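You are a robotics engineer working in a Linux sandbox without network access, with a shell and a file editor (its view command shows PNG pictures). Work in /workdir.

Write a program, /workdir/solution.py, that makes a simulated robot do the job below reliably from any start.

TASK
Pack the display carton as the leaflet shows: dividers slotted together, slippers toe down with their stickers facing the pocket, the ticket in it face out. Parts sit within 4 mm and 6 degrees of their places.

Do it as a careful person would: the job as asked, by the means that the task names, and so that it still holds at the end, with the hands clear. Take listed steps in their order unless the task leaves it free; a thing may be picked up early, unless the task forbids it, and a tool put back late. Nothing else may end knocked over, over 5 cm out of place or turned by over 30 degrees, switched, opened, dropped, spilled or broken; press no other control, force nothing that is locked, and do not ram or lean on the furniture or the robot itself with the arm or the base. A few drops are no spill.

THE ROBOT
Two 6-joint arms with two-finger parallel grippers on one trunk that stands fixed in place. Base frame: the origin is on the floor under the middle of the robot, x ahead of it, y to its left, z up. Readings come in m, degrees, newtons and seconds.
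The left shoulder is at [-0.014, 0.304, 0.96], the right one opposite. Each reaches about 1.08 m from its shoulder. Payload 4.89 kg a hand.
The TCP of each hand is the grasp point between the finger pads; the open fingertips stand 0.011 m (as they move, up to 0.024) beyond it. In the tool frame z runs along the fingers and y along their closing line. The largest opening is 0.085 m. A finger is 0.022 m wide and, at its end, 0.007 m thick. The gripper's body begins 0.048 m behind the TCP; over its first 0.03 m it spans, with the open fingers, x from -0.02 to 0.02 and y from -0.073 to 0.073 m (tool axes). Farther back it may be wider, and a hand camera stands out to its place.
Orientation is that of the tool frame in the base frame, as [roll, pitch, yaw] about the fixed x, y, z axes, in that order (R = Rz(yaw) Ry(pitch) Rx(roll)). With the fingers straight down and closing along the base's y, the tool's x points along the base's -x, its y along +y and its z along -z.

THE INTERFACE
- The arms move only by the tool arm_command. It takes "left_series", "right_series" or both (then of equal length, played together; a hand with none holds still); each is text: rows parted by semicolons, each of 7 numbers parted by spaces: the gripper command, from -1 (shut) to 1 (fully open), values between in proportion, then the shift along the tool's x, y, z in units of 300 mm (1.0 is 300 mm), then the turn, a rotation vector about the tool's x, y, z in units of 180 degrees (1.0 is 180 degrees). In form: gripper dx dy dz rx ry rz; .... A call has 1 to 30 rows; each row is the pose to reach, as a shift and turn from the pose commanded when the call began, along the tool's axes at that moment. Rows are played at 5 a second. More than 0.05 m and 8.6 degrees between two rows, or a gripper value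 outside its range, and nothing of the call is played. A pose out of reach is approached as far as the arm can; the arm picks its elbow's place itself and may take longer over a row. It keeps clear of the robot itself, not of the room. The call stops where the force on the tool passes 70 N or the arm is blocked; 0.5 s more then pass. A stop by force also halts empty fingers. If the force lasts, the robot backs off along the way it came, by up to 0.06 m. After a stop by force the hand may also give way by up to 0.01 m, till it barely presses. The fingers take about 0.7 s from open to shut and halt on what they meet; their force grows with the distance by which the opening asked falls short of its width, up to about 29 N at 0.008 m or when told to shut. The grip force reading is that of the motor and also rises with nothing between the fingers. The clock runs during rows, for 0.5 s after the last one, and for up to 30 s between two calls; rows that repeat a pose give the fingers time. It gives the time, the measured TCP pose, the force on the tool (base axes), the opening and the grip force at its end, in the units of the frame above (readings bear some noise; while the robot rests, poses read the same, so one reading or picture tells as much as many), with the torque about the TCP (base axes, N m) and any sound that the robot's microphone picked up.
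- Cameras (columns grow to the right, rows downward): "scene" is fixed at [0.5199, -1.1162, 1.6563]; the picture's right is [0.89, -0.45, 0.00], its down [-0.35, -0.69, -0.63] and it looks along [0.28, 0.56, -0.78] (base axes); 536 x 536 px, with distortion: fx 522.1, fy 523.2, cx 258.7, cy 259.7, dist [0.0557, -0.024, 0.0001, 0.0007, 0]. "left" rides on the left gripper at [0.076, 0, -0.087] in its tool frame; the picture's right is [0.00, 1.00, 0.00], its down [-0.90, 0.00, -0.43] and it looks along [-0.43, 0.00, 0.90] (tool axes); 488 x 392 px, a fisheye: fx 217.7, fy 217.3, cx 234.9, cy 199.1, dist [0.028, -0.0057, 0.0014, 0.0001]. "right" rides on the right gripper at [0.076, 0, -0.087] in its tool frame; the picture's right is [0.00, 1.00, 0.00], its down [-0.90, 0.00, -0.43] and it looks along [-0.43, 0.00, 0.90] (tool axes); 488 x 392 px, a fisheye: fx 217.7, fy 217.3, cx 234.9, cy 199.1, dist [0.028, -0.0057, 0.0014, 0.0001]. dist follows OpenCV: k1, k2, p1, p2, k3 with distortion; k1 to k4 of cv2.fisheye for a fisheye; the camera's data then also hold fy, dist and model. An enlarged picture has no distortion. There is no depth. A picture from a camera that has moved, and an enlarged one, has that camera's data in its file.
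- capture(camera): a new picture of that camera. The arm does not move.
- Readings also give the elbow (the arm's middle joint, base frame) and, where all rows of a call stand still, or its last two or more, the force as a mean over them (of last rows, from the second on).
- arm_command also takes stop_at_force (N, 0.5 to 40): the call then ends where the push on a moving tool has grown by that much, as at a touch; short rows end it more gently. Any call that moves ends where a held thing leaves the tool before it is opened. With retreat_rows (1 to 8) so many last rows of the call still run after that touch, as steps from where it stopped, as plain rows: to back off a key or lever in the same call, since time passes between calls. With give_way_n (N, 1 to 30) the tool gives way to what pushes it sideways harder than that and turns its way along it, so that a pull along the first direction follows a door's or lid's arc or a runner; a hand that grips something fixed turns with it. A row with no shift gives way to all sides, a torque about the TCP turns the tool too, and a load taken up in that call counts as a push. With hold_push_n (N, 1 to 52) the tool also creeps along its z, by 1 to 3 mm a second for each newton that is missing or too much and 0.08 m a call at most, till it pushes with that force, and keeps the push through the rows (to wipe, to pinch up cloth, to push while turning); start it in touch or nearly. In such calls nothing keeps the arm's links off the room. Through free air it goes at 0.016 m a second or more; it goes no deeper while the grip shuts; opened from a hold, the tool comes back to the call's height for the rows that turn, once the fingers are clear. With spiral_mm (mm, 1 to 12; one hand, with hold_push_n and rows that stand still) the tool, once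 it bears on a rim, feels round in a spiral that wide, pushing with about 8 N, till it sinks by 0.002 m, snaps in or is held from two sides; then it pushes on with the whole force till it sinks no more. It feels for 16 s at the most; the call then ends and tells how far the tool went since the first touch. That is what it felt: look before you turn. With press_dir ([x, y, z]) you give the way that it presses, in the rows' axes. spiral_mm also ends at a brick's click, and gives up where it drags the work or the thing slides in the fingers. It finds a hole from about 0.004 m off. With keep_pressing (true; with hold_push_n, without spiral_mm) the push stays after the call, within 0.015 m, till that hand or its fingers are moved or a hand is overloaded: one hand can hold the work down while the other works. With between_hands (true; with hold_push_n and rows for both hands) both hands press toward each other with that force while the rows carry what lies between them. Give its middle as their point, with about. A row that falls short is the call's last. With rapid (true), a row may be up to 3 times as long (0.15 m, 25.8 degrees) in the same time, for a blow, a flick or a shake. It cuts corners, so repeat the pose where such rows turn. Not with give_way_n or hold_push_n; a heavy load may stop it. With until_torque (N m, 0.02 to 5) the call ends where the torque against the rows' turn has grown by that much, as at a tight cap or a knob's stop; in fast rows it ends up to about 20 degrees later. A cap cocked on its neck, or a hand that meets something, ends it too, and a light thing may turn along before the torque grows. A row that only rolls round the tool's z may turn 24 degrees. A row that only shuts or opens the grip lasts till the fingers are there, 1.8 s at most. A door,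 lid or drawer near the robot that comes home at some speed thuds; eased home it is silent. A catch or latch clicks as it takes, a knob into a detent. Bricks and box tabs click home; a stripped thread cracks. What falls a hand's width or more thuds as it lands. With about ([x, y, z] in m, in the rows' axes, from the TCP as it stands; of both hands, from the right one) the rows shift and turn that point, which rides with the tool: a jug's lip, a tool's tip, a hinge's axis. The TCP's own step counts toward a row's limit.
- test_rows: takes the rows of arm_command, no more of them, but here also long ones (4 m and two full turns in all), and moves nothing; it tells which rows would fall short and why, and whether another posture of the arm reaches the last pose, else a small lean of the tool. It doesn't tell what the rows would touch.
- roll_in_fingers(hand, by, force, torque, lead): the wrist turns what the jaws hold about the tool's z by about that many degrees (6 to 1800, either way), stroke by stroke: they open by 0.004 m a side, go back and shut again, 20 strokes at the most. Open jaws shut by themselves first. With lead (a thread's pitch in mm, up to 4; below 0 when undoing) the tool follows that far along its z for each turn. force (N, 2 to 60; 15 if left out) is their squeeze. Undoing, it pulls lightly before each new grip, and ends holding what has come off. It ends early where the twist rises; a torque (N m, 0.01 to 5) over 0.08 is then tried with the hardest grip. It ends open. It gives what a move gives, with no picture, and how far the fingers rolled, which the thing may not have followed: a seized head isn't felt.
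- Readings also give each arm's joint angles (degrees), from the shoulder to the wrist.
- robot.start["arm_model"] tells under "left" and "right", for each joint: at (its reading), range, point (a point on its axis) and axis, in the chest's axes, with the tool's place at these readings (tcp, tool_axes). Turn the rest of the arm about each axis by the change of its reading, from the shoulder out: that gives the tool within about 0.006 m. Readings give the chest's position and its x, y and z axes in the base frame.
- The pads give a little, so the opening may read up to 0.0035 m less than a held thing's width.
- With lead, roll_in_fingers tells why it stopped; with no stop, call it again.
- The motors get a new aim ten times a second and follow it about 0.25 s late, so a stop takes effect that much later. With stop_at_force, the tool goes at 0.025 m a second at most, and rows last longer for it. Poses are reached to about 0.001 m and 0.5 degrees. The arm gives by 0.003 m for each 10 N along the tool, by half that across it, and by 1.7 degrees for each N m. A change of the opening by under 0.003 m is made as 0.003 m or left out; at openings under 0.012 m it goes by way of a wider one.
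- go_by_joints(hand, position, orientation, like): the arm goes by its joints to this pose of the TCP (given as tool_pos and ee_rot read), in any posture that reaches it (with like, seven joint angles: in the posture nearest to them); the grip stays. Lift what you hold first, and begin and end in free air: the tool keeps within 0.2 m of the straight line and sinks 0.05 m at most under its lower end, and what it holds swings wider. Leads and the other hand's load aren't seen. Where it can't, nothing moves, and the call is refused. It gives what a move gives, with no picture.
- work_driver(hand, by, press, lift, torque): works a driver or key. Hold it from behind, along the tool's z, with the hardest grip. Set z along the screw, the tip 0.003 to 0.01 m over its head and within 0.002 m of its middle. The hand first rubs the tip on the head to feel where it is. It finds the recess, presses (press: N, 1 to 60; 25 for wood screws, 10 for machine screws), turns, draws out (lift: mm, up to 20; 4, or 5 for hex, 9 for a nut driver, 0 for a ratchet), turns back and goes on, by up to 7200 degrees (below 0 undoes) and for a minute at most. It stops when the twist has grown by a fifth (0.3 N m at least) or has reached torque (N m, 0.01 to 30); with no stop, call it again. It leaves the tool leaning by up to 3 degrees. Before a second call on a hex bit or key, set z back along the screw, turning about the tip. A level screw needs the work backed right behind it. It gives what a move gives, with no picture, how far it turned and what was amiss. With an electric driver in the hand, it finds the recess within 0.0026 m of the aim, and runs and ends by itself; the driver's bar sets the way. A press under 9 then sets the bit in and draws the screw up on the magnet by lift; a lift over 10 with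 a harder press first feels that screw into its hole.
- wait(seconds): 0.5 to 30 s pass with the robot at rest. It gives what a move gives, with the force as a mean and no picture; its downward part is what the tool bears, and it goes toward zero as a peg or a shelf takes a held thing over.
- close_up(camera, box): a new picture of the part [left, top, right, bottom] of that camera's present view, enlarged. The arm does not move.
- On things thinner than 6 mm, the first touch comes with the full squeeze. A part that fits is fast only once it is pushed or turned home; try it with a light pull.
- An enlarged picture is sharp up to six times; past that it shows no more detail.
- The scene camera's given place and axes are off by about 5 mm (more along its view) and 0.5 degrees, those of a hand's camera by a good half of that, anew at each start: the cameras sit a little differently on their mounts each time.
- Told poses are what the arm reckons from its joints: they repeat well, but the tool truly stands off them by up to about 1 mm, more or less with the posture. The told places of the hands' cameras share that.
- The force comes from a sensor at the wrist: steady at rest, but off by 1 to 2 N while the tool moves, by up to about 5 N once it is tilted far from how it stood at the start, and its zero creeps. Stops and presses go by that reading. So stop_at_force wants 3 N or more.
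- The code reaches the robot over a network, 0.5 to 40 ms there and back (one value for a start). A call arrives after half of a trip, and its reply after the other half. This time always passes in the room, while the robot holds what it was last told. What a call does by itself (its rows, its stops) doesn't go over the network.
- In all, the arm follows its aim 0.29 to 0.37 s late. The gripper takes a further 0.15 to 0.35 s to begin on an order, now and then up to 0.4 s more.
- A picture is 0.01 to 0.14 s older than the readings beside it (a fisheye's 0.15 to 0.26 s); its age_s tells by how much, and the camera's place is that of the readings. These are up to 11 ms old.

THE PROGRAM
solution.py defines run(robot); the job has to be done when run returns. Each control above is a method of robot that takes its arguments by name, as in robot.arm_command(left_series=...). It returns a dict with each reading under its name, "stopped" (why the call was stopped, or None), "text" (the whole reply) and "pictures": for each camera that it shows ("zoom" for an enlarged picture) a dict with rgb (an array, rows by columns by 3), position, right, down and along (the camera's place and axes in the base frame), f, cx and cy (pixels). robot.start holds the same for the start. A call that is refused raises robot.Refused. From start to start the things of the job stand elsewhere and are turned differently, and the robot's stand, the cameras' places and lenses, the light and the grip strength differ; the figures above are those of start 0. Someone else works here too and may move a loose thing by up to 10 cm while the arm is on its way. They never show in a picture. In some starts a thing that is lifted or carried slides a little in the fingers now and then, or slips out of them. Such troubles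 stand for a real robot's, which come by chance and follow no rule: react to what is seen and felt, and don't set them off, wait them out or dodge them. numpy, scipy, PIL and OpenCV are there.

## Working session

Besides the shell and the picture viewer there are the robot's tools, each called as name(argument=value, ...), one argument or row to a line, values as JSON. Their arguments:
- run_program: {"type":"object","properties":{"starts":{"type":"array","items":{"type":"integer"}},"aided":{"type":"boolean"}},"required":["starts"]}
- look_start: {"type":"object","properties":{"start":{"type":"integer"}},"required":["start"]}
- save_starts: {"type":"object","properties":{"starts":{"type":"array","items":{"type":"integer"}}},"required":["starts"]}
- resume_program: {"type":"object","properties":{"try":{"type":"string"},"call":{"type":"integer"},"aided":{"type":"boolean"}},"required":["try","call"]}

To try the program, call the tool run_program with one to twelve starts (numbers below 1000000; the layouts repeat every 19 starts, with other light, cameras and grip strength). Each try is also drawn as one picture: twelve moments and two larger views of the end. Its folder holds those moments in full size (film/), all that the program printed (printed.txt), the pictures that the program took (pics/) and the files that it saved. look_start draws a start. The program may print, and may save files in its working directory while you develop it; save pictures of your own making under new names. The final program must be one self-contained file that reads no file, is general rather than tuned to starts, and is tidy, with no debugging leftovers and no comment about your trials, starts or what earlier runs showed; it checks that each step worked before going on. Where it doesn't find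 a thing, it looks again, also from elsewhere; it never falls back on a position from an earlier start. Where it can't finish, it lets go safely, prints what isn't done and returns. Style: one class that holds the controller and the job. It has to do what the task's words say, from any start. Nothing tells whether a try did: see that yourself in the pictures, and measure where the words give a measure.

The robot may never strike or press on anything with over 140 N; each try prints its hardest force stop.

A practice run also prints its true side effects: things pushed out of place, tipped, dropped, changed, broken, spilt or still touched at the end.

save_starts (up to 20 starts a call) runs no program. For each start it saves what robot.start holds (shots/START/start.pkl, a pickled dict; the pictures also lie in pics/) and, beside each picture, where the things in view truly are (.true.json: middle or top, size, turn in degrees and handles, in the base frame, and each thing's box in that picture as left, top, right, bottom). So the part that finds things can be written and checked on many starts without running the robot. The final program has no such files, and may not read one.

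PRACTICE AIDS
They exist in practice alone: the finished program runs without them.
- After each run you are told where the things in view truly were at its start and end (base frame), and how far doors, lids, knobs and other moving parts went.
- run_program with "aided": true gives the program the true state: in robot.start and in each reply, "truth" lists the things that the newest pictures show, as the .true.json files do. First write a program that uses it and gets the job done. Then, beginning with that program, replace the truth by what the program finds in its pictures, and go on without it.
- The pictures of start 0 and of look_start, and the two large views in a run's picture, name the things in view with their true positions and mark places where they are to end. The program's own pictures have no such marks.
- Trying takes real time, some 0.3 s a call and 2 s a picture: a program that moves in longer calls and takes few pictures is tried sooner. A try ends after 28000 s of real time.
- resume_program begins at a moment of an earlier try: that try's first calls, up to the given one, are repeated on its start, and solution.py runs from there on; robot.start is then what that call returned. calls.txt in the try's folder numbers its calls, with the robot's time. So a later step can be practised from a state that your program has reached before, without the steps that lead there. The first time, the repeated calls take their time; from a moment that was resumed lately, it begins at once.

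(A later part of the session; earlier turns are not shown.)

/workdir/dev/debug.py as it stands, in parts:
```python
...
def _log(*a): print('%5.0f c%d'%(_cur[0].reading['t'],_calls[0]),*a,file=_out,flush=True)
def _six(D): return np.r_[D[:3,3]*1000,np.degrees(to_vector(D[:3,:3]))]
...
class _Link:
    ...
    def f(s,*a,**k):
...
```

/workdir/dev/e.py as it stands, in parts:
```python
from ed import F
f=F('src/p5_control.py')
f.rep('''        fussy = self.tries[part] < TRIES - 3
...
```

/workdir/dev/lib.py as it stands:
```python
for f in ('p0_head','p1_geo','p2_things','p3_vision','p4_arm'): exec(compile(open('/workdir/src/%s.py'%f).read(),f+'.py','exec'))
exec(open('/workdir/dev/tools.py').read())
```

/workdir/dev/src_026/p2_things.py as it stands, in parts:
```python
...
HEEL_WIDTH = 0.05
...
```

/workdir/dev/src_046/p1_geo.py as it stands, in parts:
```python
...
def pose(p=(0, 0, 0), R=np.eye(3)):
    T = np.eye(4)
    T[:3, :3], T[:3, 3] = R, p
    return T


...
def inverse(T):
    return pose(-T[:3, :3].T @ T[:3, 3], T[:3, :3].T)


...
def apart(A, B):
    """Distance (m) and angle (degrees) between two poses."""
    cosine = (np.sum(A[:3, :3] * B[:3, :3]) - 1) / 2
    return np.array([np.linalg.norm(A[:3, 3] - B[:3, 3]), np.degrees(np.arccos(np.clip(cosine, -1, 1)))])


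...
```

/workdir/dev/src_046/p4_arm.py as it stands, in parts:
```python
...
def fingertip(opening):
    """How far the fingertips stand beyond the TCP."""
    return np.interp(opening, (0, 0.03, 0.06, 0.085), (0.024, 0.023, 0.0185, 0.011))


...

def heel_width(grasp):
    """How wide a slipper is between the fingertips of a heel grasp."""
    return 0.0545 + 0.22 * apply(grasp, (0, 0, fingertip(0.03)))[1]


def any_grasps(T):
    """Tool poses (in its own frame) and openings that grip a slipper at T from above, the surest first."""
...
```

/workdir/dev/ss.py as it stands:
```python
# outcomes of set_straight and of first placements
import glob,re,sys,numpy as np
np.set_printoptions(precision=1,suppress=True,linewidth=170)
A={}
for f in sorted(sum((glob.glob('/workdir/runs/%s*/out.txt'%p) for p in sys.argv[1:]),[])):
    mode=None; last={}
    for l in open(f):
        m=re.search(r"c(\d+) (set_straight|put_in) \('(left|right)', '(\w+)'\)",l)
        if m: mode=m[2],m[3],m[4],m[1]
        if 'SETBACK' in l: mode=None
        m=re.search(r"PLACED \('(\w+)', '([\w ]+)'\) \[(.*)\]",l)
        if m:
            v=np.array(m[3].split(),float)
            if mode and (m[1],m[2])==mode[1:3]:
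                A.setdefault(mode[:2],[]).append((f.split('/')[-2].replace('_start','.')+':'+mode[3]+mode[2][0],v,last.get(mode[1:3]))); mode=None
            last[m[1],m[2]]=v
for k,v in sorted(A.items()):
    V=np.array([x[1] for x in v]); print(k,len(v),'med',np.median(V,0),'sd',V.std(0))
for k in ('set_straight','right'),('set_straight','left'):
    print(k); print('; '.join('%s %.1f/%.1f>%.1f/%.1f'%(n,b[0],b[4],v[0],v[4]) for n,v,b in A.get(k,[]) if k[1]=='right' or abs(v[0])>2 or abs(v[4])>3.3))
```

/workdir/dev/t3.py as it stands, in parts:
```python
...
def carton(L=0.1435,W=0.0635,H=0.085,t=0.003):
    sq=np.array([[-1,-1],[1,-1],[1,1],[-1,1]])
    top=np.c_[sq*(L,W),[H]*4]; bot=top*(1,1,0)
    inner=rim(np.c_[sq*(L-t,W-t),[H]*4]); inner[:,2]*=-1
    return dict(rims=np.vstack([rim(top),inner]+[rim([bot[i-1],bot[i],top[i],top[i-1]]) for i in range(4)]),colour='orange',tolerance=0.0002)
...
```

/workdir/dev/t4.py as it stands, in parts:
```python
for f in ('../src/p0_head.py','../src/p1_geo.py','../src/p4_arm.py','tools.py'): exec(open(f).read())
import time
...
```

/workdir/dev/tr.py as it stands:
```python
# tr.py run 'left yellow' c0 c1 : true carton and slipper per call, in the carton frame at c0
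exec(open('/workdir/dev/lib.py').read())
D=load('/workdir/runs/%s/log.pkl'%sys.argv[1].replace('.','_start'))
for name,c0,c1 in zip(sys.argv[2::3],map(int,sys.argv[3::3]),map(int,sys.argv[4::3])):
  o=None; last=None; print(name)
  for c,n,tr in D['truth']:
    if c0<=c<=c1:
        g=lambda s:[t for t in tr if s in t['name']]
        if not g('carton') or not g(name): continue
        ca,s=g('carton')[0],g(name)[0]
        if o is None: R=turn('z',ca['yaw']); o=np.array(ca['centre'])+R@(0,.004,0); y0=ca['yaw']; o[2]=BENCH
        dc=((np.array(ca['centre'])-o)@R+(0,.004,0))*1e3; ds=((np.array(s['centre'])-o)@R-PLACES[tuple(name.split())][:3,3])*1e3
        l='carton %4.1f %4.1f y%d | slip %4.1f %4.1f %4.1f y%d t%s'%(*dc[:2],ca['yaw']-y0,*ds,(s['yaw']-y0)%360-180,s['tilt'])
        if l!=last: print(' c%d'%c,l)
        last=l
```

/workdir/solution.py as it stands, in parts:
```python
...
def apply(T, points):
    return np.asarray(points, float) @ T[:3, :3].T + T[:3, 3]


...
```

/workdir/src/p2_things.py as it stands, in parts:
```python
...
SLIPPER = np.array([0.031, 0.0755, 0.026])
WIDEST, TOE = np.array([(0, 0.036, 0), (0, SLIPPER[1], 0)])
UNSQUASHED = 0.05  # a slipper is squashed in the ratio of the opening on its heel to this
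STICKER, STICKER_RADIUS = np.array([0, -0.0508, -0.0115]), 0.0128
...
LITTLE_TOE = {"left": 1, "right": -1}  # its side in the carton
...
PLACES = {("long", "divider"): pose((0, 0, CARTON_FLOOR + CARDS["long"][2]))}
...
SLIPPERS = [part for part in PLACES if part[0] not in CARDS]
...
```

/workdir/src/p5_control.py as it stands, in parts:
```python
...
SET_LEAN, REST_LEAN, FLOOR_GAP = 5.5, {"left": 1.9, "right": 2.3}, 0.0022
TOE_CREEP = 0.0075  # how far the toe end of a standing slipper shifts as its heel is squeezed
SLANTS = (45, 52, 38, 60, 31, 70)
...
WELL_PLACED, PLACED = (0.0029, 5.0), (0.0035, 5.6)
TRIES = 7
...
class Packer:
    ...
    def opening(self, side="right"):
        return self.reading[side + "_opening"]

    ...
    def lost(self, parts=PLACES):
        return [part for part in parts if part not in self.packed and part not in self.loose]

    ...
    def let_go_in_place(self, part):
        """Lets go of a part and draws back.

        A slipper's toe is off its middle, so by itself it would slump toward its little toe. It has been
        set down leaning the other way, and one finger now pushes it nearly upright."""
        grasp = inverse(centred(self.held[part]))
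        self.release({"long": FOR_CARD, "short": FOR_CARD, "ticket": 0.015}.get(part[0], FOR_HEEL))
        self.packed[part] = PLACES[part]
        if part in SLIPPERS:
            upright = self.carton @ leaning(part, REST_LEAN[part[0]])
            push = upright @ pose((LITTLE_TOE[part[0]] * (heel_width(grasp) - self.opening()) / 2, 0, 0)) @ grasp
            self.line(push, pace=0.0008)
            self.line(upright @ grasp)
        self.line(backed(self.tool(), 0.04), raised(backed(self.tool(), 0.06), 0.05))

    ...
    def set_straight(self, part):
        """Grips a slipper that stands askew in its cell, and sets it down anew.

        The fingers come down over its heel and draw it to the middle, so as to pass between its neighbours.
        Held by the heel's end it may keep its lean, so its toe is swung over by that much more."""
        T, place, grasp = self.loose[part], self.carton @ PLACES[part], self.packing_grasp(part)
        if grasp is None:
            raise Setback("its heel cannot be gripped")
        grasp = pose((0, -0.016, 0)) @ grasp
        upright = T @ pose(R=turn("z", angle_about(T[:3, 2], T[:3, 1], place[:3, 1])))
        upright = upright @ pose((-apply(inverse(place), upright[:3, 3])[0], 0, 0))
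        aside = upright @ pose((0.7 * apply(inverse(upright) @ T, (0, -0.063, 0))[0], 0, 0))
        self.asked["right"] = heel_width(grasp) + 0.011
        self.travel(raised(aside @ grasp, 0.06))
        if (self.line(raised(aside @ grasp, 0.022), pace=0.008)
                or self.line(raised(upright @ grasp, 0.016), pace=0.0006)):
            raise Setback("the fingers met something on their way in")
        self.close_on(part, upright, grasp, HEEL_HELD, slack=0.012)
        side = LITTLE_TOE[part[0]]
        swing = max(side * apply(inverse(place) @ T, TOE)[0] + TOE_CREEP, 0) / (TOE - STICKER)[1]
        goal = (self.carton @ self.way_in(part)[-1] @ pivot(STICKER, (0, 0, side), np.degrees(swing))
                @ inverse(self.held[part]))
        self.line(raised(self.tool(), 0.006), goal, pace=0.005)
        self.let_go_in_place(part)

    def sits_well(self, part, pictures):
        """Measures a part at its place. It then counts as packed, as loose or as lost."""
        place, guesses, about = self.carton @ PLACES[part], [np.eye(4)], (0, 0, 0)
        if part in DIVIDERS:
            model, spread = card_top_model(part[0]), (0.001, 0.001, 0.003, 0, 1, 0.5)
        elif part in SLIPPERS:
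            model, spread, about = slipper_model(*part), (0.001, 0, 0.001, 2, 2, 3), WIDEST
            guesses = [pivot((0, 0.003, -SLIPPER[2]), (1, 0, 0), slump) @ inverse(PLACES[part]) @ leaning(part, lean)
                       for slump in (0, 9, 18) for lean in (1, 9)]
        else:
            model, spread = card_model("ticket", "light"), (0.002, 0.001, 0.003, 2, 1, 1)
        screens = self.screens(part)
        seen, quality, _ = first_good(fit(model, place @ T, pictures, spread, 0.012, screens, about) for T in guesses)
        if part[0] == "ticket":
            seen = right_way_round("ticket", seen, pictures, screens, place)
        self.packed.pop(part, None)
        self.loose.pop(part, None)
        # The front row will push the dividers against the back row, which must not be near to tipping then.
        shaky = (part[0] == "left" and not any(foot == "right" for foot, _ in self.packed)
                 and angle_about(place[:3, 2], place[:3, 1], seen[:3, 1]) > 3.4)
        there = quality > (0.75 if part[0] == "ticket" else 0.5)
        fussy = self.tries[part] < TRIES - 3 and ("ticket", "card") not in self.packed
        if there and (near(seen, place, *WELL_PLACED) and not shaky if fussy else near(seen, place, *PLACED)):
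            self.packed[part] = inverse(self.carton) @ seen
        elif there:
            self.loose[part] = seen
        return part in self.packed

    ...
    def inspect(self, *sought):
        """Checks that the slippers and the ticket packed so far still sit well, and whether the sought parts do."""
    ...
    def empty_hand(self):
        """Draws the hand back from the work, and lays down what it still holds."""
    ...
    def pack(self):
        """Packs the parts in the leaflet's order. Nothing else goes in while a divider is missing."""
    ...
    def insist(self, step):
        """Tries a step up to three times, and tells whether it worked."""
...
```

run_program(
  starts=[80,84,79],
  aided=true,
)

```text
start 80: the program ran to its end; ended at 1744 s after 909 calls; force stops 0; side effects: none; picture: runs/049_start80/film.png
truly, at the start (base frame, m): display carton middle [0.885, -0.406, 0.782], turned -70.0 degrees; long divider middle [0.738, -0.42, 0.786], turned -90.0 degrees; size ticket middle [0.648, -0.497, 0.789], turned -90.0 degrees; short divider middle [0.693, -0.343, 0.786], turned -90.0 degrees; short divider middle [0.693, -0.497, 0.786], turned -90.0 degrees; short divider middle [0.648, -0.343, 0.786], turned -90.0 degrees; left yellow toddler slipper middle [0.898, -0.059, 0.766], turned -104.0 degrees; right yellow toddler slipper middle [0.715, -0.665, 0.766], turned -97.0 degrees; left pink toddler slipper middle [0.712, -0.781, 0.766], turned -98.0 degrees; right pink toddler slipper middle [0.903, -0.181, 0.766], turned -102.0 degrees; left blue toddler slipper middle [0.908, -0.623, 0.766], turned -94.0 degrees; right blue toddler slipper middle [0.707, -0.196, 0.766], turned -87.0 degrees; left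 green toddler slipper middle [0.725, -0.064, 0.766], turned 88.0 degrees; right green toddler slipper middle [0.928, -0.758, 0.766], turned 86.0 degrees; hinge pin middle [0.679, 0.16, 0.757], turned -90.0 degrees; cartridge fuse middle [0.675, 0.234, 0.759], turned -90.0 degrees
truly, at the end (base frame, m): display carton middle [0.892, -0.404, 0.782], turned -72.0 degrees; long divider middle [0.896, -0.403, 0.782], turned -72.0 degrees; size ticket middle [0.648, -0.497, 0.789], turned -90.0 degrees; short divider middle [0.896, -0.403, 0.782], turned 18.0 degrees; short divider middle [0.875, -0.337, 0.782], turned 17.0 degrees; short divider middle [0.918, -0.468, 0.782], turned 18.0 degrees; left yellow toddler slipper middle [0.891, -0.302, 0.818], turned 107.0 degrees; right yellow toddler slipper middle [0.834, -0.309, 0.818], turned 108.0 degrees; left pink toddler slipper middle [0.912, -0.367, 0.819], turned 108.0 degrees; right pink toddler slipper middle [0.856, -0.374, 0.818], turned 108.0 degrees; left blue toddler slipper middle [0.932, -0.427, 0.82], turned 108.0 degrees; right blue toddler slipper middle [0.877, -0.44, 0.818], turned 108.0 degrees; left green toddler slipper middle [0.955, -0.497, 0.819], turned 108.0 degrees; right green toddler slipper middle [0.899, -0.505, 0.818], turned 108.0 degrees; leaflet middle [1.132, -0.406, 0.873], turned -90.0 degrees; insulating bar middle [0.74, 0.49, 0.765], turned -90.0 degrees

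start 84: the program ran to its end; ended at 1761 s after 926 calls; force stops 0; side effects: none; picture: runs/049_start84/film.png
truly, at the start (base frame, m): display carton middle [0.935, -0.472, 0.782], turned -93.0 degrees; long divider middle [0.788, -0.47, 0.786], turned -90.0 degrees; size ticket middle [0.698, -0.547, 0.789], turned -90.0 degrees; short divider middle [0.743, -0.393, 0.786], turned -90.0 degrees; short divider middle [0.743, -0.547, 0.786], turned -90.0 degrees; short divider middle [0.698, -0.393, 0.786], turned -90.0 degrees; left yellow toddler slipper middle [0.988, -0.096, 0.766], turned 179.0 degrees; right yellow toddler slipper middle [0.709, -0.728, 0.766], turned 7.0 degrees; left pink toddler slipper middle [0.772, -0.872, 0.766], turned -79.0 degrees; right pink toddler slipper middle [0.941, -0.238, 0.766], turned -101.0 degrees; left blue toddler slipper middle [0.945, -0.73, 0.766], turned -109.0 degrees; right blue toddler slipper middle [0.745, -0.244, 0.766], turned -102.0 degrees; left green toddler slipper middle [0.751, -0.084, 0.766], turned -6.0 degrees; right green toddler slipper middle [0.807, -0.713, 0.766], turned -3.0 degrees; hinge pin middle [0.729, 0.11, 0.757], turned -90.0 degrees; cartridge fuse middle [0.725, 0.184, 0.759], turned -90.0 degrees
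truly, at the end (base frame, m): display carton middle [0.944, -0.468, 0.782], turned -95.0 degrees; long divider middle [0.949, -0.469, 0.782], turned -95.0 degrees; size ticket middle [0.698, -0.547, 0.789], turned -90.0 degrees; short divider middle [0.948, -0.469, 0.782], turned -5.0 degrees; short divider middle [0.954, -0.4, 0.782], turned -5.0 degrees; short divider middle [0.943, -0.537, 0.782], turned -5.0 degrees; left yellow toddler slipper middle [0.985, -0.371, 0.819], turned 85.0 degrees; right yellow toddler slipper middle [0.928, -0.358, 0.819], turned 85.0 degrees; left pink toddler slipper middle [0.978, -0.442, 0.819], turned 86.0 degrees; right pink toddler slipper middle [0.923, -0.427, 0.82], turned 89.0 degrees; left blue toddler slipper middle [0.973, -0.509, 0.819], turned 84.0 degrees; right blue toddler slipper middle [0.915, -0.496, 0.82], turned 86.0 degrees; left green toddler slipper middle [0.969, -0.575, 0.82], turned 85.0 degrees; right green toddler slipper middle [0.914, -0.564, 0.82], turned 86.0 degrees; leaflet middle [1.175, -0.477, 0.873], turned -88.0 degrees

start 79: the program ran to its end; ended at 1616 s after 862 calls; force stops 0; side effects: none; picture: runs/049_start79/film.png
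truly, at the start (base frame, m): display carton middle [0.868, -0.401, 0.782], turned -92.0 degrees; long divider middle [0.738, -0.42, 0.786], turned -90.0 degrees; size ticket middle [0.648, -0.497, 0.789], turned -90.0 degrees; short divider middle [0.693, -0.343, 0.786], turned -90.0 degrees; short divider middle [0.693, -0.497, 0.786], turned -90.0 degrees; short divider middle [0.648, -0.343, 0.786], turned -90.0 degrees; left yellow toddler slipper middle [0.936, -0.069, 0.766], turned -96.0 degrees; right yellow toddler slipper middle [0.691, -0.652, 0.766], turned -88.0 degrees; left pink toddler slipper middle [0.753, -0.781, 0.766], turned 5.0 degrees; right pink toddler slipper middle [0.94, -0.172, 0.766], turned 96.0 degrees; left blue toddler slipper middle [0.893, -0.635, 0.766], turned -106.0 degrees; right blue toddler slipper middle [0.764, -0.192, 0.766], turned -99.0 degrees; left green toddler slipper middle [0.716, -0.052, 0.766], turned -58.0 degrees; right green toddler slipper middle [1.041, -0.762, 0.766], turned 83.0 degrees; hinge pin middle [0.679, 0.16, 0.757], turned -90.0 degrees; cartridge fuse middle [0.675, 0.234, 0.759], turned -90.0 degrees
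truly, at the end (base frame, m): display carton middle [0.894, -0.416, 0.782], turned -94.0 degrees; long divider middle [0.898, -0.416, 0.782], turned -94.0 degrees; size ticket middle [0.648, -0.497, 0.789], turned -90.0 degrees; short divider middle [0.898, -0.416, 0.782], turned -4.0 degrees; short divider middle [0.903, -0.348, 0.782], turned -5.0 degrees; short divider middle [0.893, -0.486, 0.782], turned -4.0 degrees; left yellow toddler slipper middle [0.932, -0.321, 0.819], turned 86.0 degrees; right yellow toddler slipper middle [0.878, -0.314, 0.822], turned 85.0 degrees; left pink toddler slipper middle [0.928, -0.388, 0.819], turned 86.0 degrees; right pink toddler slipper middle [0.873, -0.375, 0.82], turned 89.0 degrees; left blue toddler slipper middle [0.923, -0.458, 0.818], turned 86.0 degrees; right blue toddler slipper middle [0.868, -0.444, 0.82], turned 89.0 degrees; left green toddler slipper middle [0.918, -0.523, 0.82], turned 86.0 degrees; right green toddler slipper middle [0.861, -0.514, 0.819], turned 82.0 degrees; leaflet middle [1.115, -0.443, 0.873], turned -93.0 degrees; insulating bar middle [0.74, 0.49, 0.765], turned -90.0 degrees
```

```bash
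cd /workdir; for m in -1 0.005 0.0075 0.01; do echo "mode $m"; for s in 80 84 79; do grep "EXP $m " runs/049_start$s/out.txt | awk '{printf "%s%s %s/%s>%s/%s(%s,%s); ",$5,substr($2,2),$6,$7,$8,$9,$10,$11}'; echo; done; done; grep -c EXPFAIL runs/049*/out.txt;  grep -h EXPFAIL runs/049*/out.txt | cut -c6-110 | head
```

```text
mode -1
lg285 4.2/3.3>0.7/-1.9(0.1,0.2); ry397 5.1/4.2>4.1/3.9(0.6,1.0); ly607 4.9/5.9>0.5/-1.7(1.7,1.6); 
lg244 3.0/-0.1>1.8/-2.1(0.2,0.2); ry384 4.4/4.3>1.7/-0.4(0.4,0.2); ly566 5.8/4.7>5.2/3.8(0.4,0.8); rg675 4.8/4.4>3.2/2.4(0.2,0.2); 
lg300 4.4/2.0>1.8/-2.2(0.3,0.3); ry427 3.3/2.3>0.9/-1.3(0.3,0.2); ly565 -0.1/-3.8>0.6/-2.6(0.4,0.7); rg658 4.8/5.2>5.3/5.4(1.7,3.9); 
mode 0.005
lb327 5.6/4.7>0.6/-2.4(0.3,0.6); rp425 4.1/2.3>1.5/-2.6(0.7,1.8); lg509 4.7/4.5>0.7/-1.8(0.2,0.2); ry621 4.0/5.4>1.7/-1.5(1.5,2.7); 
lb272 5.4/4.4>1.5/-1.6(0.4,0.6); rp426 4.2/2.6>1.6/-2.0(0.3,2.2); lg510 3.5/0.8>1.5/-2.4(0.2,0.8); ry608 2.4/1.1>1.5/-0.6(0.3,0.2); ly777 6.1/5.7>0.3/-3.0(0.2,0.7); 
lb314 3.5/0.9>1.2/-3.0(0.3,0.8); lg505 4.9/2.3>1.9/-2.0(0.8,0.4); ry593 4.8/4.8>-0.9/-0.2(0.5,0.4); ly695 4.7/3.8>0.7/-2.3(0.3,0.3); rg745 3.9/5.4>0.2/-1.1(0.5,0.2); 
mode 0.0075
lp341 4.6/4.7>1.4/-1.8(0.2,6.6); rb439 5.1/3.1>0.7/-2.7(0.5,1.0); lb551 5.0/3.5>0.4/-2.4(0.5,0.6); 
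lp300 6.4/5.7>0.4/-2.5(0.6,1.3); rb440 4.3/3.4>0.0/-2.8(0.4,1.5); lb524 5.6/5.0>0.4/-3.2(0.2,0.6); lg717 2.2/-1.2>1.5/-2.7(0.2,0.1); ry819 2.6/1.6>1.1/-1.0(0.3,0.4); 
lp356 3.0/1.0>1.0/-2.2(0.3,5.9); lg673 3.3/0.5>1.8/-1.4(0.9,4.1); ry709 4.3/4.9>0.6/-2.5(0.9,0.2); 
mode 0.01
ly369 4.2/3.8>-0.1/-3.5(0.5,0.4); rg467 3.8/1.3>0.7/-2.8(0.1,1.9); lp565 4.9/4.8>0.2/-3.2(1.8,0.9); 
ly342 6.3/5.3>-0.1/-3.4(0.3,0.6); rg482 3.4/2.8>0.0/-2.2(0.2,1.4); lp538 5.8/4.3>1.0/-2.3(0.1,0.5); rb661 4.6/3.6>1.3/-1.9(0.4,0.9); lb759 1.7/-0.5>0.4/-3.4(0.4,0.5); 
ly399 5.6/3.8>1.1/-2.8(0.8,0.4); rg477 3.0/1.9>0.7/-1.4(0.4,0.3); lp523 3.3/1.4>0.8/-2.4(0.3,0.3); 
runs/049_start79/out.txt:17
runs/049_start80/out.txt:19
runs/049_start84/out.txt:13
 c446 EXPFAIL ('right', 'pink') RuntimeError('the fingers did not get hold of it')
 c457 EXPFAIL ('right', 'blue') RuntimeError('the fingers did not get hold of it')
 c505 EXPFAIL ('left', 'blue') RuntimeError('its heel cannot be gripped')
 c598 EXPFAIL ('right', 'pink') RuntimeError('the fingers did not get hold of it')
 c609 EXPFAIL ('right', 'blue') RuntimeError('the fingers did not get hold of it')
 c673 EXPFAIL ('left', 'blue') RuntimeError('its heel cannot be gripped')
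 c677 EXPFAIL ('left', 'pink') RuntimeError('its heel cannot be gripped')
 c714 EXPFAIL ('right', 'pink') RuntimeError('the fingers did not get hold of it')
 c725 EXPFAIL ('right', 'blue') RuntimeError('the fingers did not get hold of it')
 c759 EXPFAIL ('left', 'green') KeyError(('right', 'blue'))
```

```bash
cd /workdir && for s in 80 84 79; do echo == $s; grep -h "EXPFAIL\|STOP\|touch" runs/049_start$s/out.txt | awk '{c=substr($2,2)+0} c>230' | cut -c6-110 | sed "s/RuntimeError//; s/[(',)]//g; s/  */ /g; s/EXPFAIL//; s/right hand: //; s/the fingers //" | head -9 | cut -c1-70; done; sed -n '/c439 set_straight/,/c457/p' runs/049_start80/out.txt | grep -v " fit \|sits_well\|PLACED" | cut -c6-130 | head -14; grep -h -A3 "set_straight" runs/049*/out.txt | grep opening | awk '{print int($4)}' | sort -n | uniq -c | tr '\n' ';'
```

```text
== 80
 c649  right pink KeyErrorright pink
 c653  right blue KeyErrorright pink
 c662 STOP row 1 the held thing left the tool; the comma [1.2 -0.2 -0.
 c686  right green KeyErrorright pink
 c718  left green KeyErrorright pink
 c750  left blue KeyErrorright pink
 c768  left pink KeyErrorright pink
 c772  left yellow KeyErrorright pink
 c804  right yellow KeyErrorright pink
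== 84
 c641  right pink did not get hold of it
 c759  left pink its heel cannot be gripped
 c824  right pink did not get hold of it
 c830  right blue KeyErrorright pink
 c834  right green KeyErrorright pink
 c866  left green KeyErrorright pink
 c898  left blue KeyErrorright pink
 c902  left pink KeyErrorright pink
 c906  left yellow KeyErrorright pink
== 79
 c244 touch row 3 the force on the tool changed by as muc [0.0 -0.6 0.
 c389 STOP row 1 the held thing left the tool; the comma [-0.1 -1.5 1.
 c446  right pink did not get hold of it
 c457  right blue did not get hold of it
 c505  left blue its heel cannot be gripped
 c598  right pink did not get hold of it
 c608 touch row 3 the force on the tool changed by as muc [-0.2 -2.3 0
 c609  right blue did not get hold of it
 c620 STOP row 1 the held thing left the tool; the comma [0.8 -2.5 2.0
 c439 set_straight ('right', 'green')
 c442 close_on ('right', 'green') (0.018, 0.048)
 c444   opening 27.6 33.8 [ 0.   0.7 -0.5 -0.1  0.   0. ]
 c445 let_go_in_place ('right', 'green')
 c445 release 0.058
 c449 inspect
 c453 set_straight ('right', 'green')
 c456 close_on ('right', 'green') (0.018, 0.048)
 c458   opening 27.6 35.2 [-0.5  0.7  0.1  0.2  0.   0. ]
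 c459 let_go_in_place ('right', 'green')
 c459 release 0.058
 c461 MOVED right green toddler slipper [0.902, -0.515, 0.82] 109.0 -> [0.898, -0.51, 0.82] 109.0 89 [0.743, 0.897] tool [0.9
 c463 inspect
 c467 EXP 0.01 rg 3.8 1.3 0.7 -2.8 0.1 1.9
      3 25;     26 26;     38 27;      7 28;     11 29;      7 30;     28 31;
```

```bash
cd /workdir && sed -n '/ c441 set_straight/,/ c457 /p' runs/049_start79/out.txt | grep -v " fit \|sits_well\|PLACED" | cut -c6-170 | head -8; for s in 79:441 84:636 80:6[23][0-9]; do grep " c${s#*:} PLACED ('right', 'pink')" runs/049_start${s%:*}/out.txt | tail -1 | cut -c6-90; done; python3 dev/tr.py 049.79 'right pink' 441 448;  python3 dev/tr.py 049.84 'right pink' 636 642; python3 dev/tr.py 049.80 'right pink' 635 649; python3 - <<'EOF'
import pickle
for s,c in (79,441),(84,636):
    l=[x for x in open(f'/workdir/runs/049_start{s}/out.txt') if f' c{c} ' in x and 'carton_seen' in x]; print(l[-1][6:40],l[-1][-18:],end='')
EOF
```

```text
 c441 set_straight ('right', 'pink')
 c444 close_on ('right', 'pink') (0.018, 0.048)
 c446 MOVED right pink toddler slipper [0.848, -0.36, 0.818] 88.0 -> [0.848, -0.369, 0.822] 87.0 80 [0.742, 0.902] tool [0.84, -0.36, 0.89]
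 c446 SETBACK in close_on ('right', 'pink') the fingers did not get hold of it
 c446 EXPFAIL ('right', 'pink') RuntimeError('the fingers did not get hold of it')
 c446 empty_hand
 c447 MOVED right pink toddler slipper [0.848, -0.369, 0.822] 87.0 -> [0.848, -0.359, 0.821] 89.0 79 [0.739, 0.903] tool [0.84, -0.36, 0.89]
 c448 inspect ('left', 'green') ('left', 'blue') ('left', 'pink') ('left', 'yellow') ('right', 'yellow') ('right', 'pink') ('right', 'blue') ('right', 'green')
 c441 PLACED ('right', 'pink') [-5.3 -1.6 -0.2  0.1 -5.3 -2.7] 
 c636 PLACED ('right', 'pink') [-5.2 -1.7 -0.2  0.3 -5.9 -2.1] 
 c635 PLACED ('right', 'pink') [-1.5 -0.5 -0.  -0.4  1.2 -0.5] 
right pink
 c441 carton -0.0 -0.0 y0 | slip -6.6 -1.5 -1.5 y-4 t90
 c445 carton -0.0 -0.0 y0 | slip -4.7  2.6 -1.5 y0 t86
 c446 carton -0.0 -0.0 y0 | slip  4.3  2.9  2.5 y-1 t80
 c447 carton -0.0 -0.0 y0 | slip -5.7  2.6  1.5 y1 t79
right pink
 c636 carton -0.0 -0.0 y0 | slip -6.1 -2.2 -1.5 y-2 t90
 c640 carton -0.0 -0.0 y0 | slip -3.3  2.0 -1.5 y1 t86
 c641 carton  1.0  0.1 y0 | slip -5.3  1.9  1.5 y1 t80
 c642 carton  1.0  0.1 y0 | slip -4.3  1.9  1.5 y1 t79
right pink
 c635 carton  0.0  0.0 y0 | slip -1.0 -0.3  0.5 y0 t90
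 c640 carton  0.0  0.0 y0 | slip  0.2  0.4 -0.5 y-1 t90
 c641 carton  0.0  0.0 y0 | slip  5.6  0.7  1.5 y-1 t90
 c642 carton  0.0  0.0 y0 | slip  0.9 -0.9 -0.5 y-1 t90
 c643 carton  0.0  0.0 y0 | slip -4.2 -0.3 -1.5 y-1 t90
 c644 carton  0.0  0.0 y0 | slip -2.0  0.1 -0.5 y-1 t90
 c645 carton  0.0  0.0 y0 | slip -5.2  0.0 -1.5 y0 t90
c441   fit 388 carton_seen q 0.95  ] [126, 127, 128]
c636   fit 530 carton_seen q 0.91  ] [165, 166, 167]
```

```bash
cd /workdir && grep -h " c\(452\|593\) PLACED ('right', '\(pink\|blue\)')" runs/049_start79/out.txt | cut -c6-100; python3 dev/tr.py 049.79 'right pink' 593 600; grep -h " c819 PLACED ('right', 'pink')" runs/049_start84/out.txt | cut -c6-100;  python3 dev/tr.py 049.84 'right pink' 819 826; grep -h "MOVED display" runs/049_start79/out.txt | cut -c6-80; grep -B3 " c593 PLACED ('right', 'pink')" runs/049_start79/out.txt | grep fit | cut -c6-50;  grep -A7 " c649 sits_well ('right', 'pink')" runs/049_start80/out.txt | grep fit | cut -c12-80
```

```text
 c452 PLACED ('right', 'pink') [-6.2  4.4 -0.6 -9.  -5.   1.7] 
 c452 PLACED ('right', 'blue') [-4.7 -1.9 -0.1  0.3 -4.5  0.7] 
 c593 PLACED ('right', 'pink') [-5.8  4.6 -0.7 -9.4 -5.8  1.8] 
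 c593 PLACED ('right', 'blue') [-5.4  1.5  3.9 -9.5 -2.7  0.7] 
right pink
 c593 carton -0.0 -0.0 y0 | slip -4.7  1.6  0.5 y1 t79
 c597 carton -0.0 -0.0 y0 | slip -2.7  1.7 -0.5 y2 t73
 c598 carton -1.2  5.0 y-1 | slip -6.9  6.5 -0.5 y2 t70
 c599 carton -0.2  6.0 y-2 | slip -4.9  7.6  0.5 y1 t70
 c600 carton -0.2  6.0 y-2 | slip -4.9  7.6  0.5 y1 t71
 c819 PLACED ('right', 'pink') [-5.9  4.2 -0.7 -9.3 -6.5  1.9] 
right pink
 c819 carton -0.0 -0.0 y0 | slip -5.3  1.9  0.5 y2 t79
 c823 carton -0.0 -0.0 y0 | slip -3.3  1.0  0.5 y3 t71
 c824 carton -3.4  7.8 y-2 | slip -8.8  9.7  0.5 y2 t71
 c714 MOVED display carton [0.879, -0.402, 0.782] -93.0 -> [0.884, -0.409, 
 c725 MOVED display carton [0.886, -0.409, 0.782] -95.0 -> [0.891, -0.416, 
 c593   fit 572 sits_well q 0.82 [ 4.2  0.7 -
  fit 754 sits_well q 0.44 [ 1.1  0.  -0.1  0.1  1.6  0.1] cam [-0.4 
  fit 755 sits_well q 0.33 [ 4.2  0.1  0.1 -0.5  1.9  3.8] cam [ 0.4 
  fit 756 sits_well q 0.30 [ 1.7  0.  -1.6  1.6 -0.8 -1.5] cam [ 0.6 
  fit 757 sits_well q 0.26 [ 6.5  0.3 -1.6  1.7 -0.9  6.6] cam [ 0.4 
  fit 758 sits_well q 0.30 [ 4.3  0.2  0.7  0.  -0.4  5.5] cam [-0.1 
  fit 759 sits_well q 0.18 [-0.8  0.  -1.2  0.8  1.  -1. ] cam [0.5 0
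```

```bash
cd /workdir && python3 - <<'EOF'
def edit(p,*pairs):
    s=open(p).read()
    for a,b in pairs:
        assert s.count(a)==1,(a,s.count(a)); s=s.replace(a,b)
    open(p,'w').write(s)
edit('src/p5_control.py',
('grasp = pose((0, -0.016, 0)) @ grasp','grasp = pose((0, -0.016, -0.009)) @ grasp'),
('for lean in (1, 9)]','for lean in (1, 9, -5)]'),
('TOE_CREEP = 0.0075','TOE_CREEP = 0.0065'))
EOF
cat > dev/j.py <<'EOF'
_pivot=pivot; _spoil=[None,0]
def pivot(point,axis,degrees):
    if point is STICKER and _spoil[0] is not None: return _pivot(point,axis,_spoil[0])@_pivot((0,0.003,-SLIPPER[2]),(1,0,0),_spoil[1])
    return _pivot(point,axis,degrees)
def job(p):
    global WELL_PLACED
    p.insist(p.set_up); p.tries['ticket','card']=TRIES; WELL_PLACED=(.012,14); p.pack()
    def state(part):
        if p.lost([part]): return np.full(3,np.nan)
        P=p.packed[part] if part in p.packed else inverse(p.carton)@p.loose[part]
        v=_six(pose(P[:3,3]-PLACES[part][:3,3],P[:3,:3]@PLACES[part][:3,:3].T)); s=LITTLE_TOE[part[0]]; return np.array([v[0]*s,v[4]*s,v[3]])
    def again(part):
        if part in p.packed: p.loose[part]=p.carton@p.packed.pop(part)
        p.set_straight(part); p.inspect(*SLIPPERS)
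    for rnd in range(2):
        for k,part in enumerate(SLIPPERS):
            try:
                _spoil[:]=-4.5+1.5*rnd,9*rnd; again(part)
                _spoil[0]=None; a=state(part); c=p.carton; o={q:state(q) for q in SLIPPERS if q!=part}
                again(part)
                _log('EXP',part[0][0]+part[1][0],'%.1f/%.1f/%.0f>%.1f/%.1f/%.0f(%.1f,%.1f)'%(*a,*state(part),apart(c,p.carton)[0]*1e3,max(abs(state(q)[0]-v[0]) for q,v in o.items())))
            except Exception as e:
                _log('EXP FAIL',part[0][0]+part[1][0],_spoil[0],str(e)[:30]); p.empty_hand(); p.inspect(*SLIPPERS)
EOF
./build.sh dev/debug.py dev/j.py
```

```text
1911 solution.py
```

run_program(
  starts=[80,79],
  aided=true,
)

```text
start 80: the program ran to its end; ended at 1511 s after 732 calls; force stops 0; side effects: none; picture: runs/050_start80/film.png
truly, at the start (base frame, m): display carton middle [0.885, -0.406, 0.782], turned -70.0 degrees; long divider middle [0.738, -0.42, 0.786], turned -90.0 degrees; size ticket middle [0.648, -0.497, 0.789], turned -90.0 degrees; short divider middle [0.693, -0.343, 0.786], turned -90.0 degrees; short divider middle [0.693, -0.497, 0.786], turned -90.0 degrees; short divider middle [0.648, -0.343, 0.786], turned -90.0 degrees; left yellow toddler slipper middle [0.898, -0.059, 0.766], turned -104.0 degrees; right yellow toddler slipper middle [0.715, -0.665, 0.766], turned -97.0 degrees; left pink toddler slipper middle [0.712, -0.781, 0.766], turned -98.0 degrees; right pink toddler slipper middle [0.903, -0.181, 0.766], turned -102.0 degrees; left blue toddler slipper middle [0.908, -0.623, 0.766], turned -94.0 degrees; right blue toddler slipper middle [0.707, -0.196, 0.766], turned -87.0 degrees; left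 green toddler slipper middle [0.725, -0.064, 0.766], turned 88.0 degrees; right green toddler slipper middle [0.928, -0.758, 0.766], turned 86.0 degrees; hinge pin middle [0.679, 0.16, 0.757], turned -90.0 degrees; cartridge fuse middle [0.675, 0.234, 0.759], turned -90.0 degrees
truly, at the end (base frame, m): display carton middle [0.891, -0.405, 0.782], turned -69.0 degrees; long divider middle [0.896, -0.403, 0.782], turned -69.0 degrees; size ticket middle [0.648, -0.497, 0.789], turned -90.0 degrees; short divider middle [0.895, -0.403, 0.782], turned 20.0 degrees; short divider middle [0.871, -0.338, 0.782], turned 20.0 degrees; short divider middle [0.919, -0.468, 0.782], turned 21.0 degrees; left yellow toddler slipper middle [0.887, -0.302, 0.819], turned 110.0 degrees; right yellow toddler slipper middle [0.829, -0.314, 0.819], turned 111.0 degrees; left pink toddler slipper middle [0.91, -0.366, 0.819], turned 111.0 degrees; right pink toddler slipper middle [0.853, -0.38, 0.82], turned 113.0 degrees; left blue toddler slipper middle [0.935, -0.431, 0.819], turned 110.0 degrees; right blue toddler slipper middle [0.879, -0.441, 0.82], turned 113.0 degrees; left green toddler slipper middle [0.959, -0.495, 0.819], turned 111.0 degrees; right green toddler slipper middle [0.902, -0.51, 0.819], turned 112.0 degrees; leaflet middle [1.132, -0.406, 0.873], turned -90.0 degrees; insulating bar middle [0.74, 0.49, 0.765], turned -90.0 degrees

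start 79: the program ran to its end; ended at 1430 s after 730 calls; force stops 0; side effects: none; picture: runs/050_start79/film.png
truly, at the start (base frame, m): display carton middle [0.868, -0.401, 0.782], turned -92.0 degrees; long divider middle [0.738, -0.42, 0.786], turned -90.0 degrees; size ticket middle [0.648, -0.497, 0.789], turned -90.0 degrees; short divider middle [0.693, -0.343, 0.786], turned -90.0 degrees; short divider middle [0.693, -0.497, 0.786], turned -90.0 degrees; short divider middle [0.648, -0.343, 0.786], turned -90.0 degrees; left yellow toddler slipper middle [0.936, -0.069, 0.766], turned -96.0 degrees; right yellow toddler slipper middle [0.691, -0.652, 0.766], turned -88.0 degrees; left pink toddler slipper middle [0.753, -0.781, 0.766], turned 5.0 degrees; right pink toddler slipper middle [0.94, -0.172, 0.766], turned 96.0 degrees; left blue toddler slipper middle [0.893, -0.635, 0.766], turned -106.0 degrees; right blue toddler slipper middle [0.764, -0.192, 0.766], turned -99.0 degrees; left green toddler slipper middle [0.716, -0.052, 0.766], turned -58.0 degrees; right green toddler slipper middle [1.041, -0.762, 0.766], turned 83.0 degrees; hinge pin middle [0.679, 0.16, 0.757], turned -90.0 degrees; cartridge fuse middle [0.675, 0.234, 0.759], turned -90.0 degrees
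truly, at the end (base frame, m): display carton middle [0.873, -0.399, 0.782], turned -92.0 degrees; long divider middle [0.877, -0.4, 0.782], turned -92.0 degrees; size ticket middle [0.648, -0.497, 0.789], turned -90.0 degrees; short divider middle [0.877, -0.4, 0.782], turned -2.0 degrees; short divider middle [0.88, -0.331, 0.782], turned -3.0 degrees; short divider middle [0.875, -0.469, 0.782], turned -3.0 degrees; left yellow toddler slipper middle [0.907, -0.303, 0.819], turned 90.0 degrees; right yellow toddler slipper middle [0.851, -0.292, 0.819], turned 88.0 degrees; left pink toddler slipper middle [0.905, -0.372, 0.818], turned 88.0 degrees; right pink toddler slipper middle [0.847, -0.361, 0.819], turned 87.0 degrees; left blue toddler slipper middle [0.905, -0.441, 0.821], turned 87.0 degrees; right blue toddler slipper middle [0.845, -0.431, 0.82], turned 88.0 degrees; left green toddler slipper middle [0.9, -0.51, 0.819], turned 92.0 degrees; right green toddler slipper middle [0.843, -0.5, 0.82], turned 87.0 degrees; leaflet middle [1.115, -0.443, 0.873], turned -93.0 degrees; insulating bar middle [0.74, 0.49, 0.765], turned -90.0 degrees
```

```bash
cd /workdir; for s in 80 79; do grep " EXP " runs/050_start$s/out.txt | awk '{$1="";$3="";printf "%s;",$0}'; echo; done; python3 dev/ss.py 050 | head -4; grep -h -A3 "set_straight" runs/050*/out.txt | grep opening | awk '{print int($4)}' | sort -n | uniq -c | tr '\n' ';'; grep -h "STOP\|touch" runs/050*/out.txt | cut -c6-60 | awk '{print $2,$7,$8}' | sort | uniq -c
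```

```text
 c313  lg 3.2/1.5/-0>1.4/-0.9/-0(0.2,0.4); c341  lb 3.5/1.9/-0>1.4/-1.7/0(0.3,0.4); c369  lp 1.9/0.1/-0>1.0/-2.0/-0(0.2,6.1); c397  ly 1.6/0.3/-0>1.5/-0.6/0(0.5,1.7); c425  ry 4.9/4.6/-0>2.3/-0.3/-1(0.2,0.3); c453  rp 5.0/4.0/-1>2.1/-1.6/-1(0.3,0.7); c481  rb 6.1/5.9/-1>2.3/-0.9/-1(0.4,2.5); c509  rg 5.5/4.8/-0>2.2/-1.3/-1(0.4,1.1); c537  lg 6.1/4.0/-7>1.6/-1.4/-0(0.5,0.6); c565  lb 4.7/2.0/-8>1.0/-2.2/-0(0.3,0.9); c594  lp 5.6/5.4/-8>0.9/-1.8/-1(0.7,0.9); c623  ly 5.5/5.4/-7>0.9/-1.6/-0(0.4,0.4); c651  ry 5.1/5.6/-7>2.0/-0.4/0(0.2,0.9); c679  rp 5.5/4.6/-7>1.9/-0.9/-2(0.4,1.3); c698  FAIL rb None the fingers did not get hold o; c732  rg 3.9/4.4/-7>1.5/-0.1/-0(0.3,0.2);
 c302  lg 4.3/2.0/-0>2.2/-1.4/-0(0.4,0.3); c331  lb 5.4/4.4/0>2.4/-1.4/-0(0.3,7.8); c359  lp 4.7/2.9/-1>1.6/-1.9/-1(0.6,4.5); c387  ly 2.4/-0.2/-0>1.6/-1.6/-0(0.1,0.3); c416  ry 4.2/4.9/0>2.0/0.3/-1(0.2,0.4); c444  rp 3.9/4.3/-0>2.5/-0.2/-1(0.2,2.0); c473  rb 4.6/5.2/0>1.8/-0.5/-0(0.2,2.1); c502  rg 2.8/2.0/-0>0.4/-1.8/-0(0.1,1.7); c531  lg 5.3/3.4/-7>2.2/-1.4/-1(0.2,1.6); c559  lb 5.9/6.3/-7>1.7/-0.6/-3(0.6,0.7); c589  lp 5.4/4.6/-7>1.2/-1.1/-0(0.4,0.6); c617  ly 3.0/1.9/-7>0.7/-2.1/-1(0.5,0.5); c646  ry 5.0/4.1/-3>1.8/0.0/-0(0.4,0.7); c674  rp 5.1/3.9/-6>1.6/-0.9/0(1.3,2.0); c702  rb 5.0/5.7/-7>1.1/-1.4/-1(0.3,0.5); c730  rg 5.0/5.7/-5>0.8/-1.5/-0(0.5,0.7);
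('put_in', 'left') 8 med [ 1.4 -0.8  0.  -0.1 -1.9 -0.3] sd [0.4 0.6 0.  0.2 0.3 0.4]
('put_in', 'right') 8 med [-1.7  0.3  0.  -0.1  1.9 -0.6] sd [0.6 0.6 0.  0.2 0.5 0.7]
('set_straight', 'left') 32 med [ 2.2  0.1  0.  -0.5 -0.4 -0.1] sd [1.8 1.8 0.2 3.  2.6 0.8]
('set_straight', 'right') 31 med [-2.8  0.6  0.  -0.6 -2.   0.2] sd [1.8 1.7 1.1 2.6 2.9 0.9]
      1 25;      3 26;     45 27;     14 28;     13 STOP the held
     12 touch the force
```

```bash
cd /workdir && python3 dev/tr.py 050.80 'right yellow' 414 421 'right blue' 693 699 | cut -c1-6,26-; python3 dev/tr.py 050.79 'right yellow' 405 412 'right pink' 433 440 | cut -c1-6,26-; grep -h " c693 PLACED ('right', 'blue')" runs/050_start80/out.txt | cut -c6-100; grep -h "STOP\|touch" runs/050*/out.txt | sed 's/.*\[//' | tr '\n' ';'
```

```text
right 
 c414  | slip -3.7  2.3 -0.5 y0 t90
 c415  | slip -1.5  2.6 -0.5 y0 t90
 c416  | slip  0.7  2.8  0.5 y0 t90
 c417  | slip -0.9  1.3  1.5 y0 t90
 c418  | slip  3.9  2.7  0.5 y0 t90
 c419  | slip -2.4  2.9  0.5 y0 t90
right 
 c693  | slip -4.9 -1.8 -0.5 y0 t85
 c697  | slip -2.2  2.6 -0.5 y2 t80
 c698  | slip -1.3  2.3  1.5 y3 t71
 c699  | slip -3.5  2.0  0.5 y4 t71
right 
 c405  | slip -1.3 -1.5 -0.5 y1 t90
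 c406  | slip  1.7 -1.4 -0.5 y1 t90
 c407  | slip  1.7 -0.4 -0.5 y1 t90
 c408  | slip -0.3 -0.5  2.5 y0 t90
 c409  | slip  3.7 -0.3  0.5 y0 t90
 c410  | slip -1.4  0.5 -0.5 y0 t90
right 
 c433  | slip -4.3  0.9 -0.5 y2 t90
 c434  | slip -1.3  1.1 -0.5 y2 t90
 c435  | slip  0.6  2.2 -0.5 y2 t90
 c436  | slip -0.4  2.1  1.5 y0 t90
 c437  | slip  3.7  1.4  0.5 y0 t90
 c438  | slip -2.3  1.0  0.5 y-1 t90
 c693 PLACED ('right', 'blue') [-7.3 -4.9  4.6 -4.3 -7.  -0. ] 
0.8, 0.0, 0.7] 0.0029;0.2, -0.4, 0.9] 0.0029;0.0, 0.1, 0.8] 0.0029;-0.2, 0.0, 0.6] 0.0029;0.1, -1.0, 0.6] 0.0307;-0.2, -1.0, 2.3] 0.0307;-0.2, -1.6, 1.8] 0.0317;0.3, -1.5, 0.7] 0.0312;0.0, -2.0, 1.5] 0.0384;0.3, -2.4, 1.2] 0.0272;-0.7, -1.1, 1.9] 0.0307;-0.7, -1.8, 0.4] 0.0547;-0.2, -1.5, 1.1] 0.0291;-0.9, -1.4, 2.1] 0.032;-0.2, -1.9, 3.1] 0.0365;0.2, 0.1, 0.4] 0.0028;0.1, 0.1, 1.3] 0.0028;0.2, 0.3, 0.8] 0.0028;0.9, -0.3, -1.7] 0.0084;0.6, -0.3, -1.2] 0.0336;0.0, -0.8, 0.5] 0.026;0.2, -1.0, 0.3] 0.026;0.0, -0.6, 0.1] 0.026;-0.3, -0.8, -0.7] 0.0304;-0.7, -0.6, 0.0] 0.0308;
```

```bash
cd /workdir && python3 - <<'EOF'
def edit(p,*pairs):
    s=open(p).read()
    for a,b in pairs:
        assert s.count(a)==1,(a,s.count(a)); s=s.replace(a,b)
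    open(p,'w').write(s)
edit('src/p5_control.py',
('pivot((0, 0.003, -SLIPPER[2]), (1, 0, 0), slump)','pivot((0, 0.008, -0.007), (1, 0, 0), slump)'),
('(heel_width(grasp) - self.opening())','(HEEL_WIDTH - self.opening())'),
('heel_width(grasp) + 0.011','HEEL_WIDTH + 0.008'))
edit('src/p4_arm.py',('''def heel_width(grasp):
    """How wide a slipper is between the fingertips of a heel grasp."""
    return 0.0545 + 0.22 * apply(grasp, (0, 0, fingertip(0.03)))[1]


''',''))
edit('src/p2_things.py',('UNSQUASHED = 0.05','HEEL_WIDTH = 0.0465\nUNSQUASHED = 0.05'))
EOF
grep -n heel_width src/*; ./build.sh dev/debug.py; awk 'length>120' src/*.py; python3 -m pyflakes solution.py 2>/dev/null | head -5
```

```text
1884 solution.py
```

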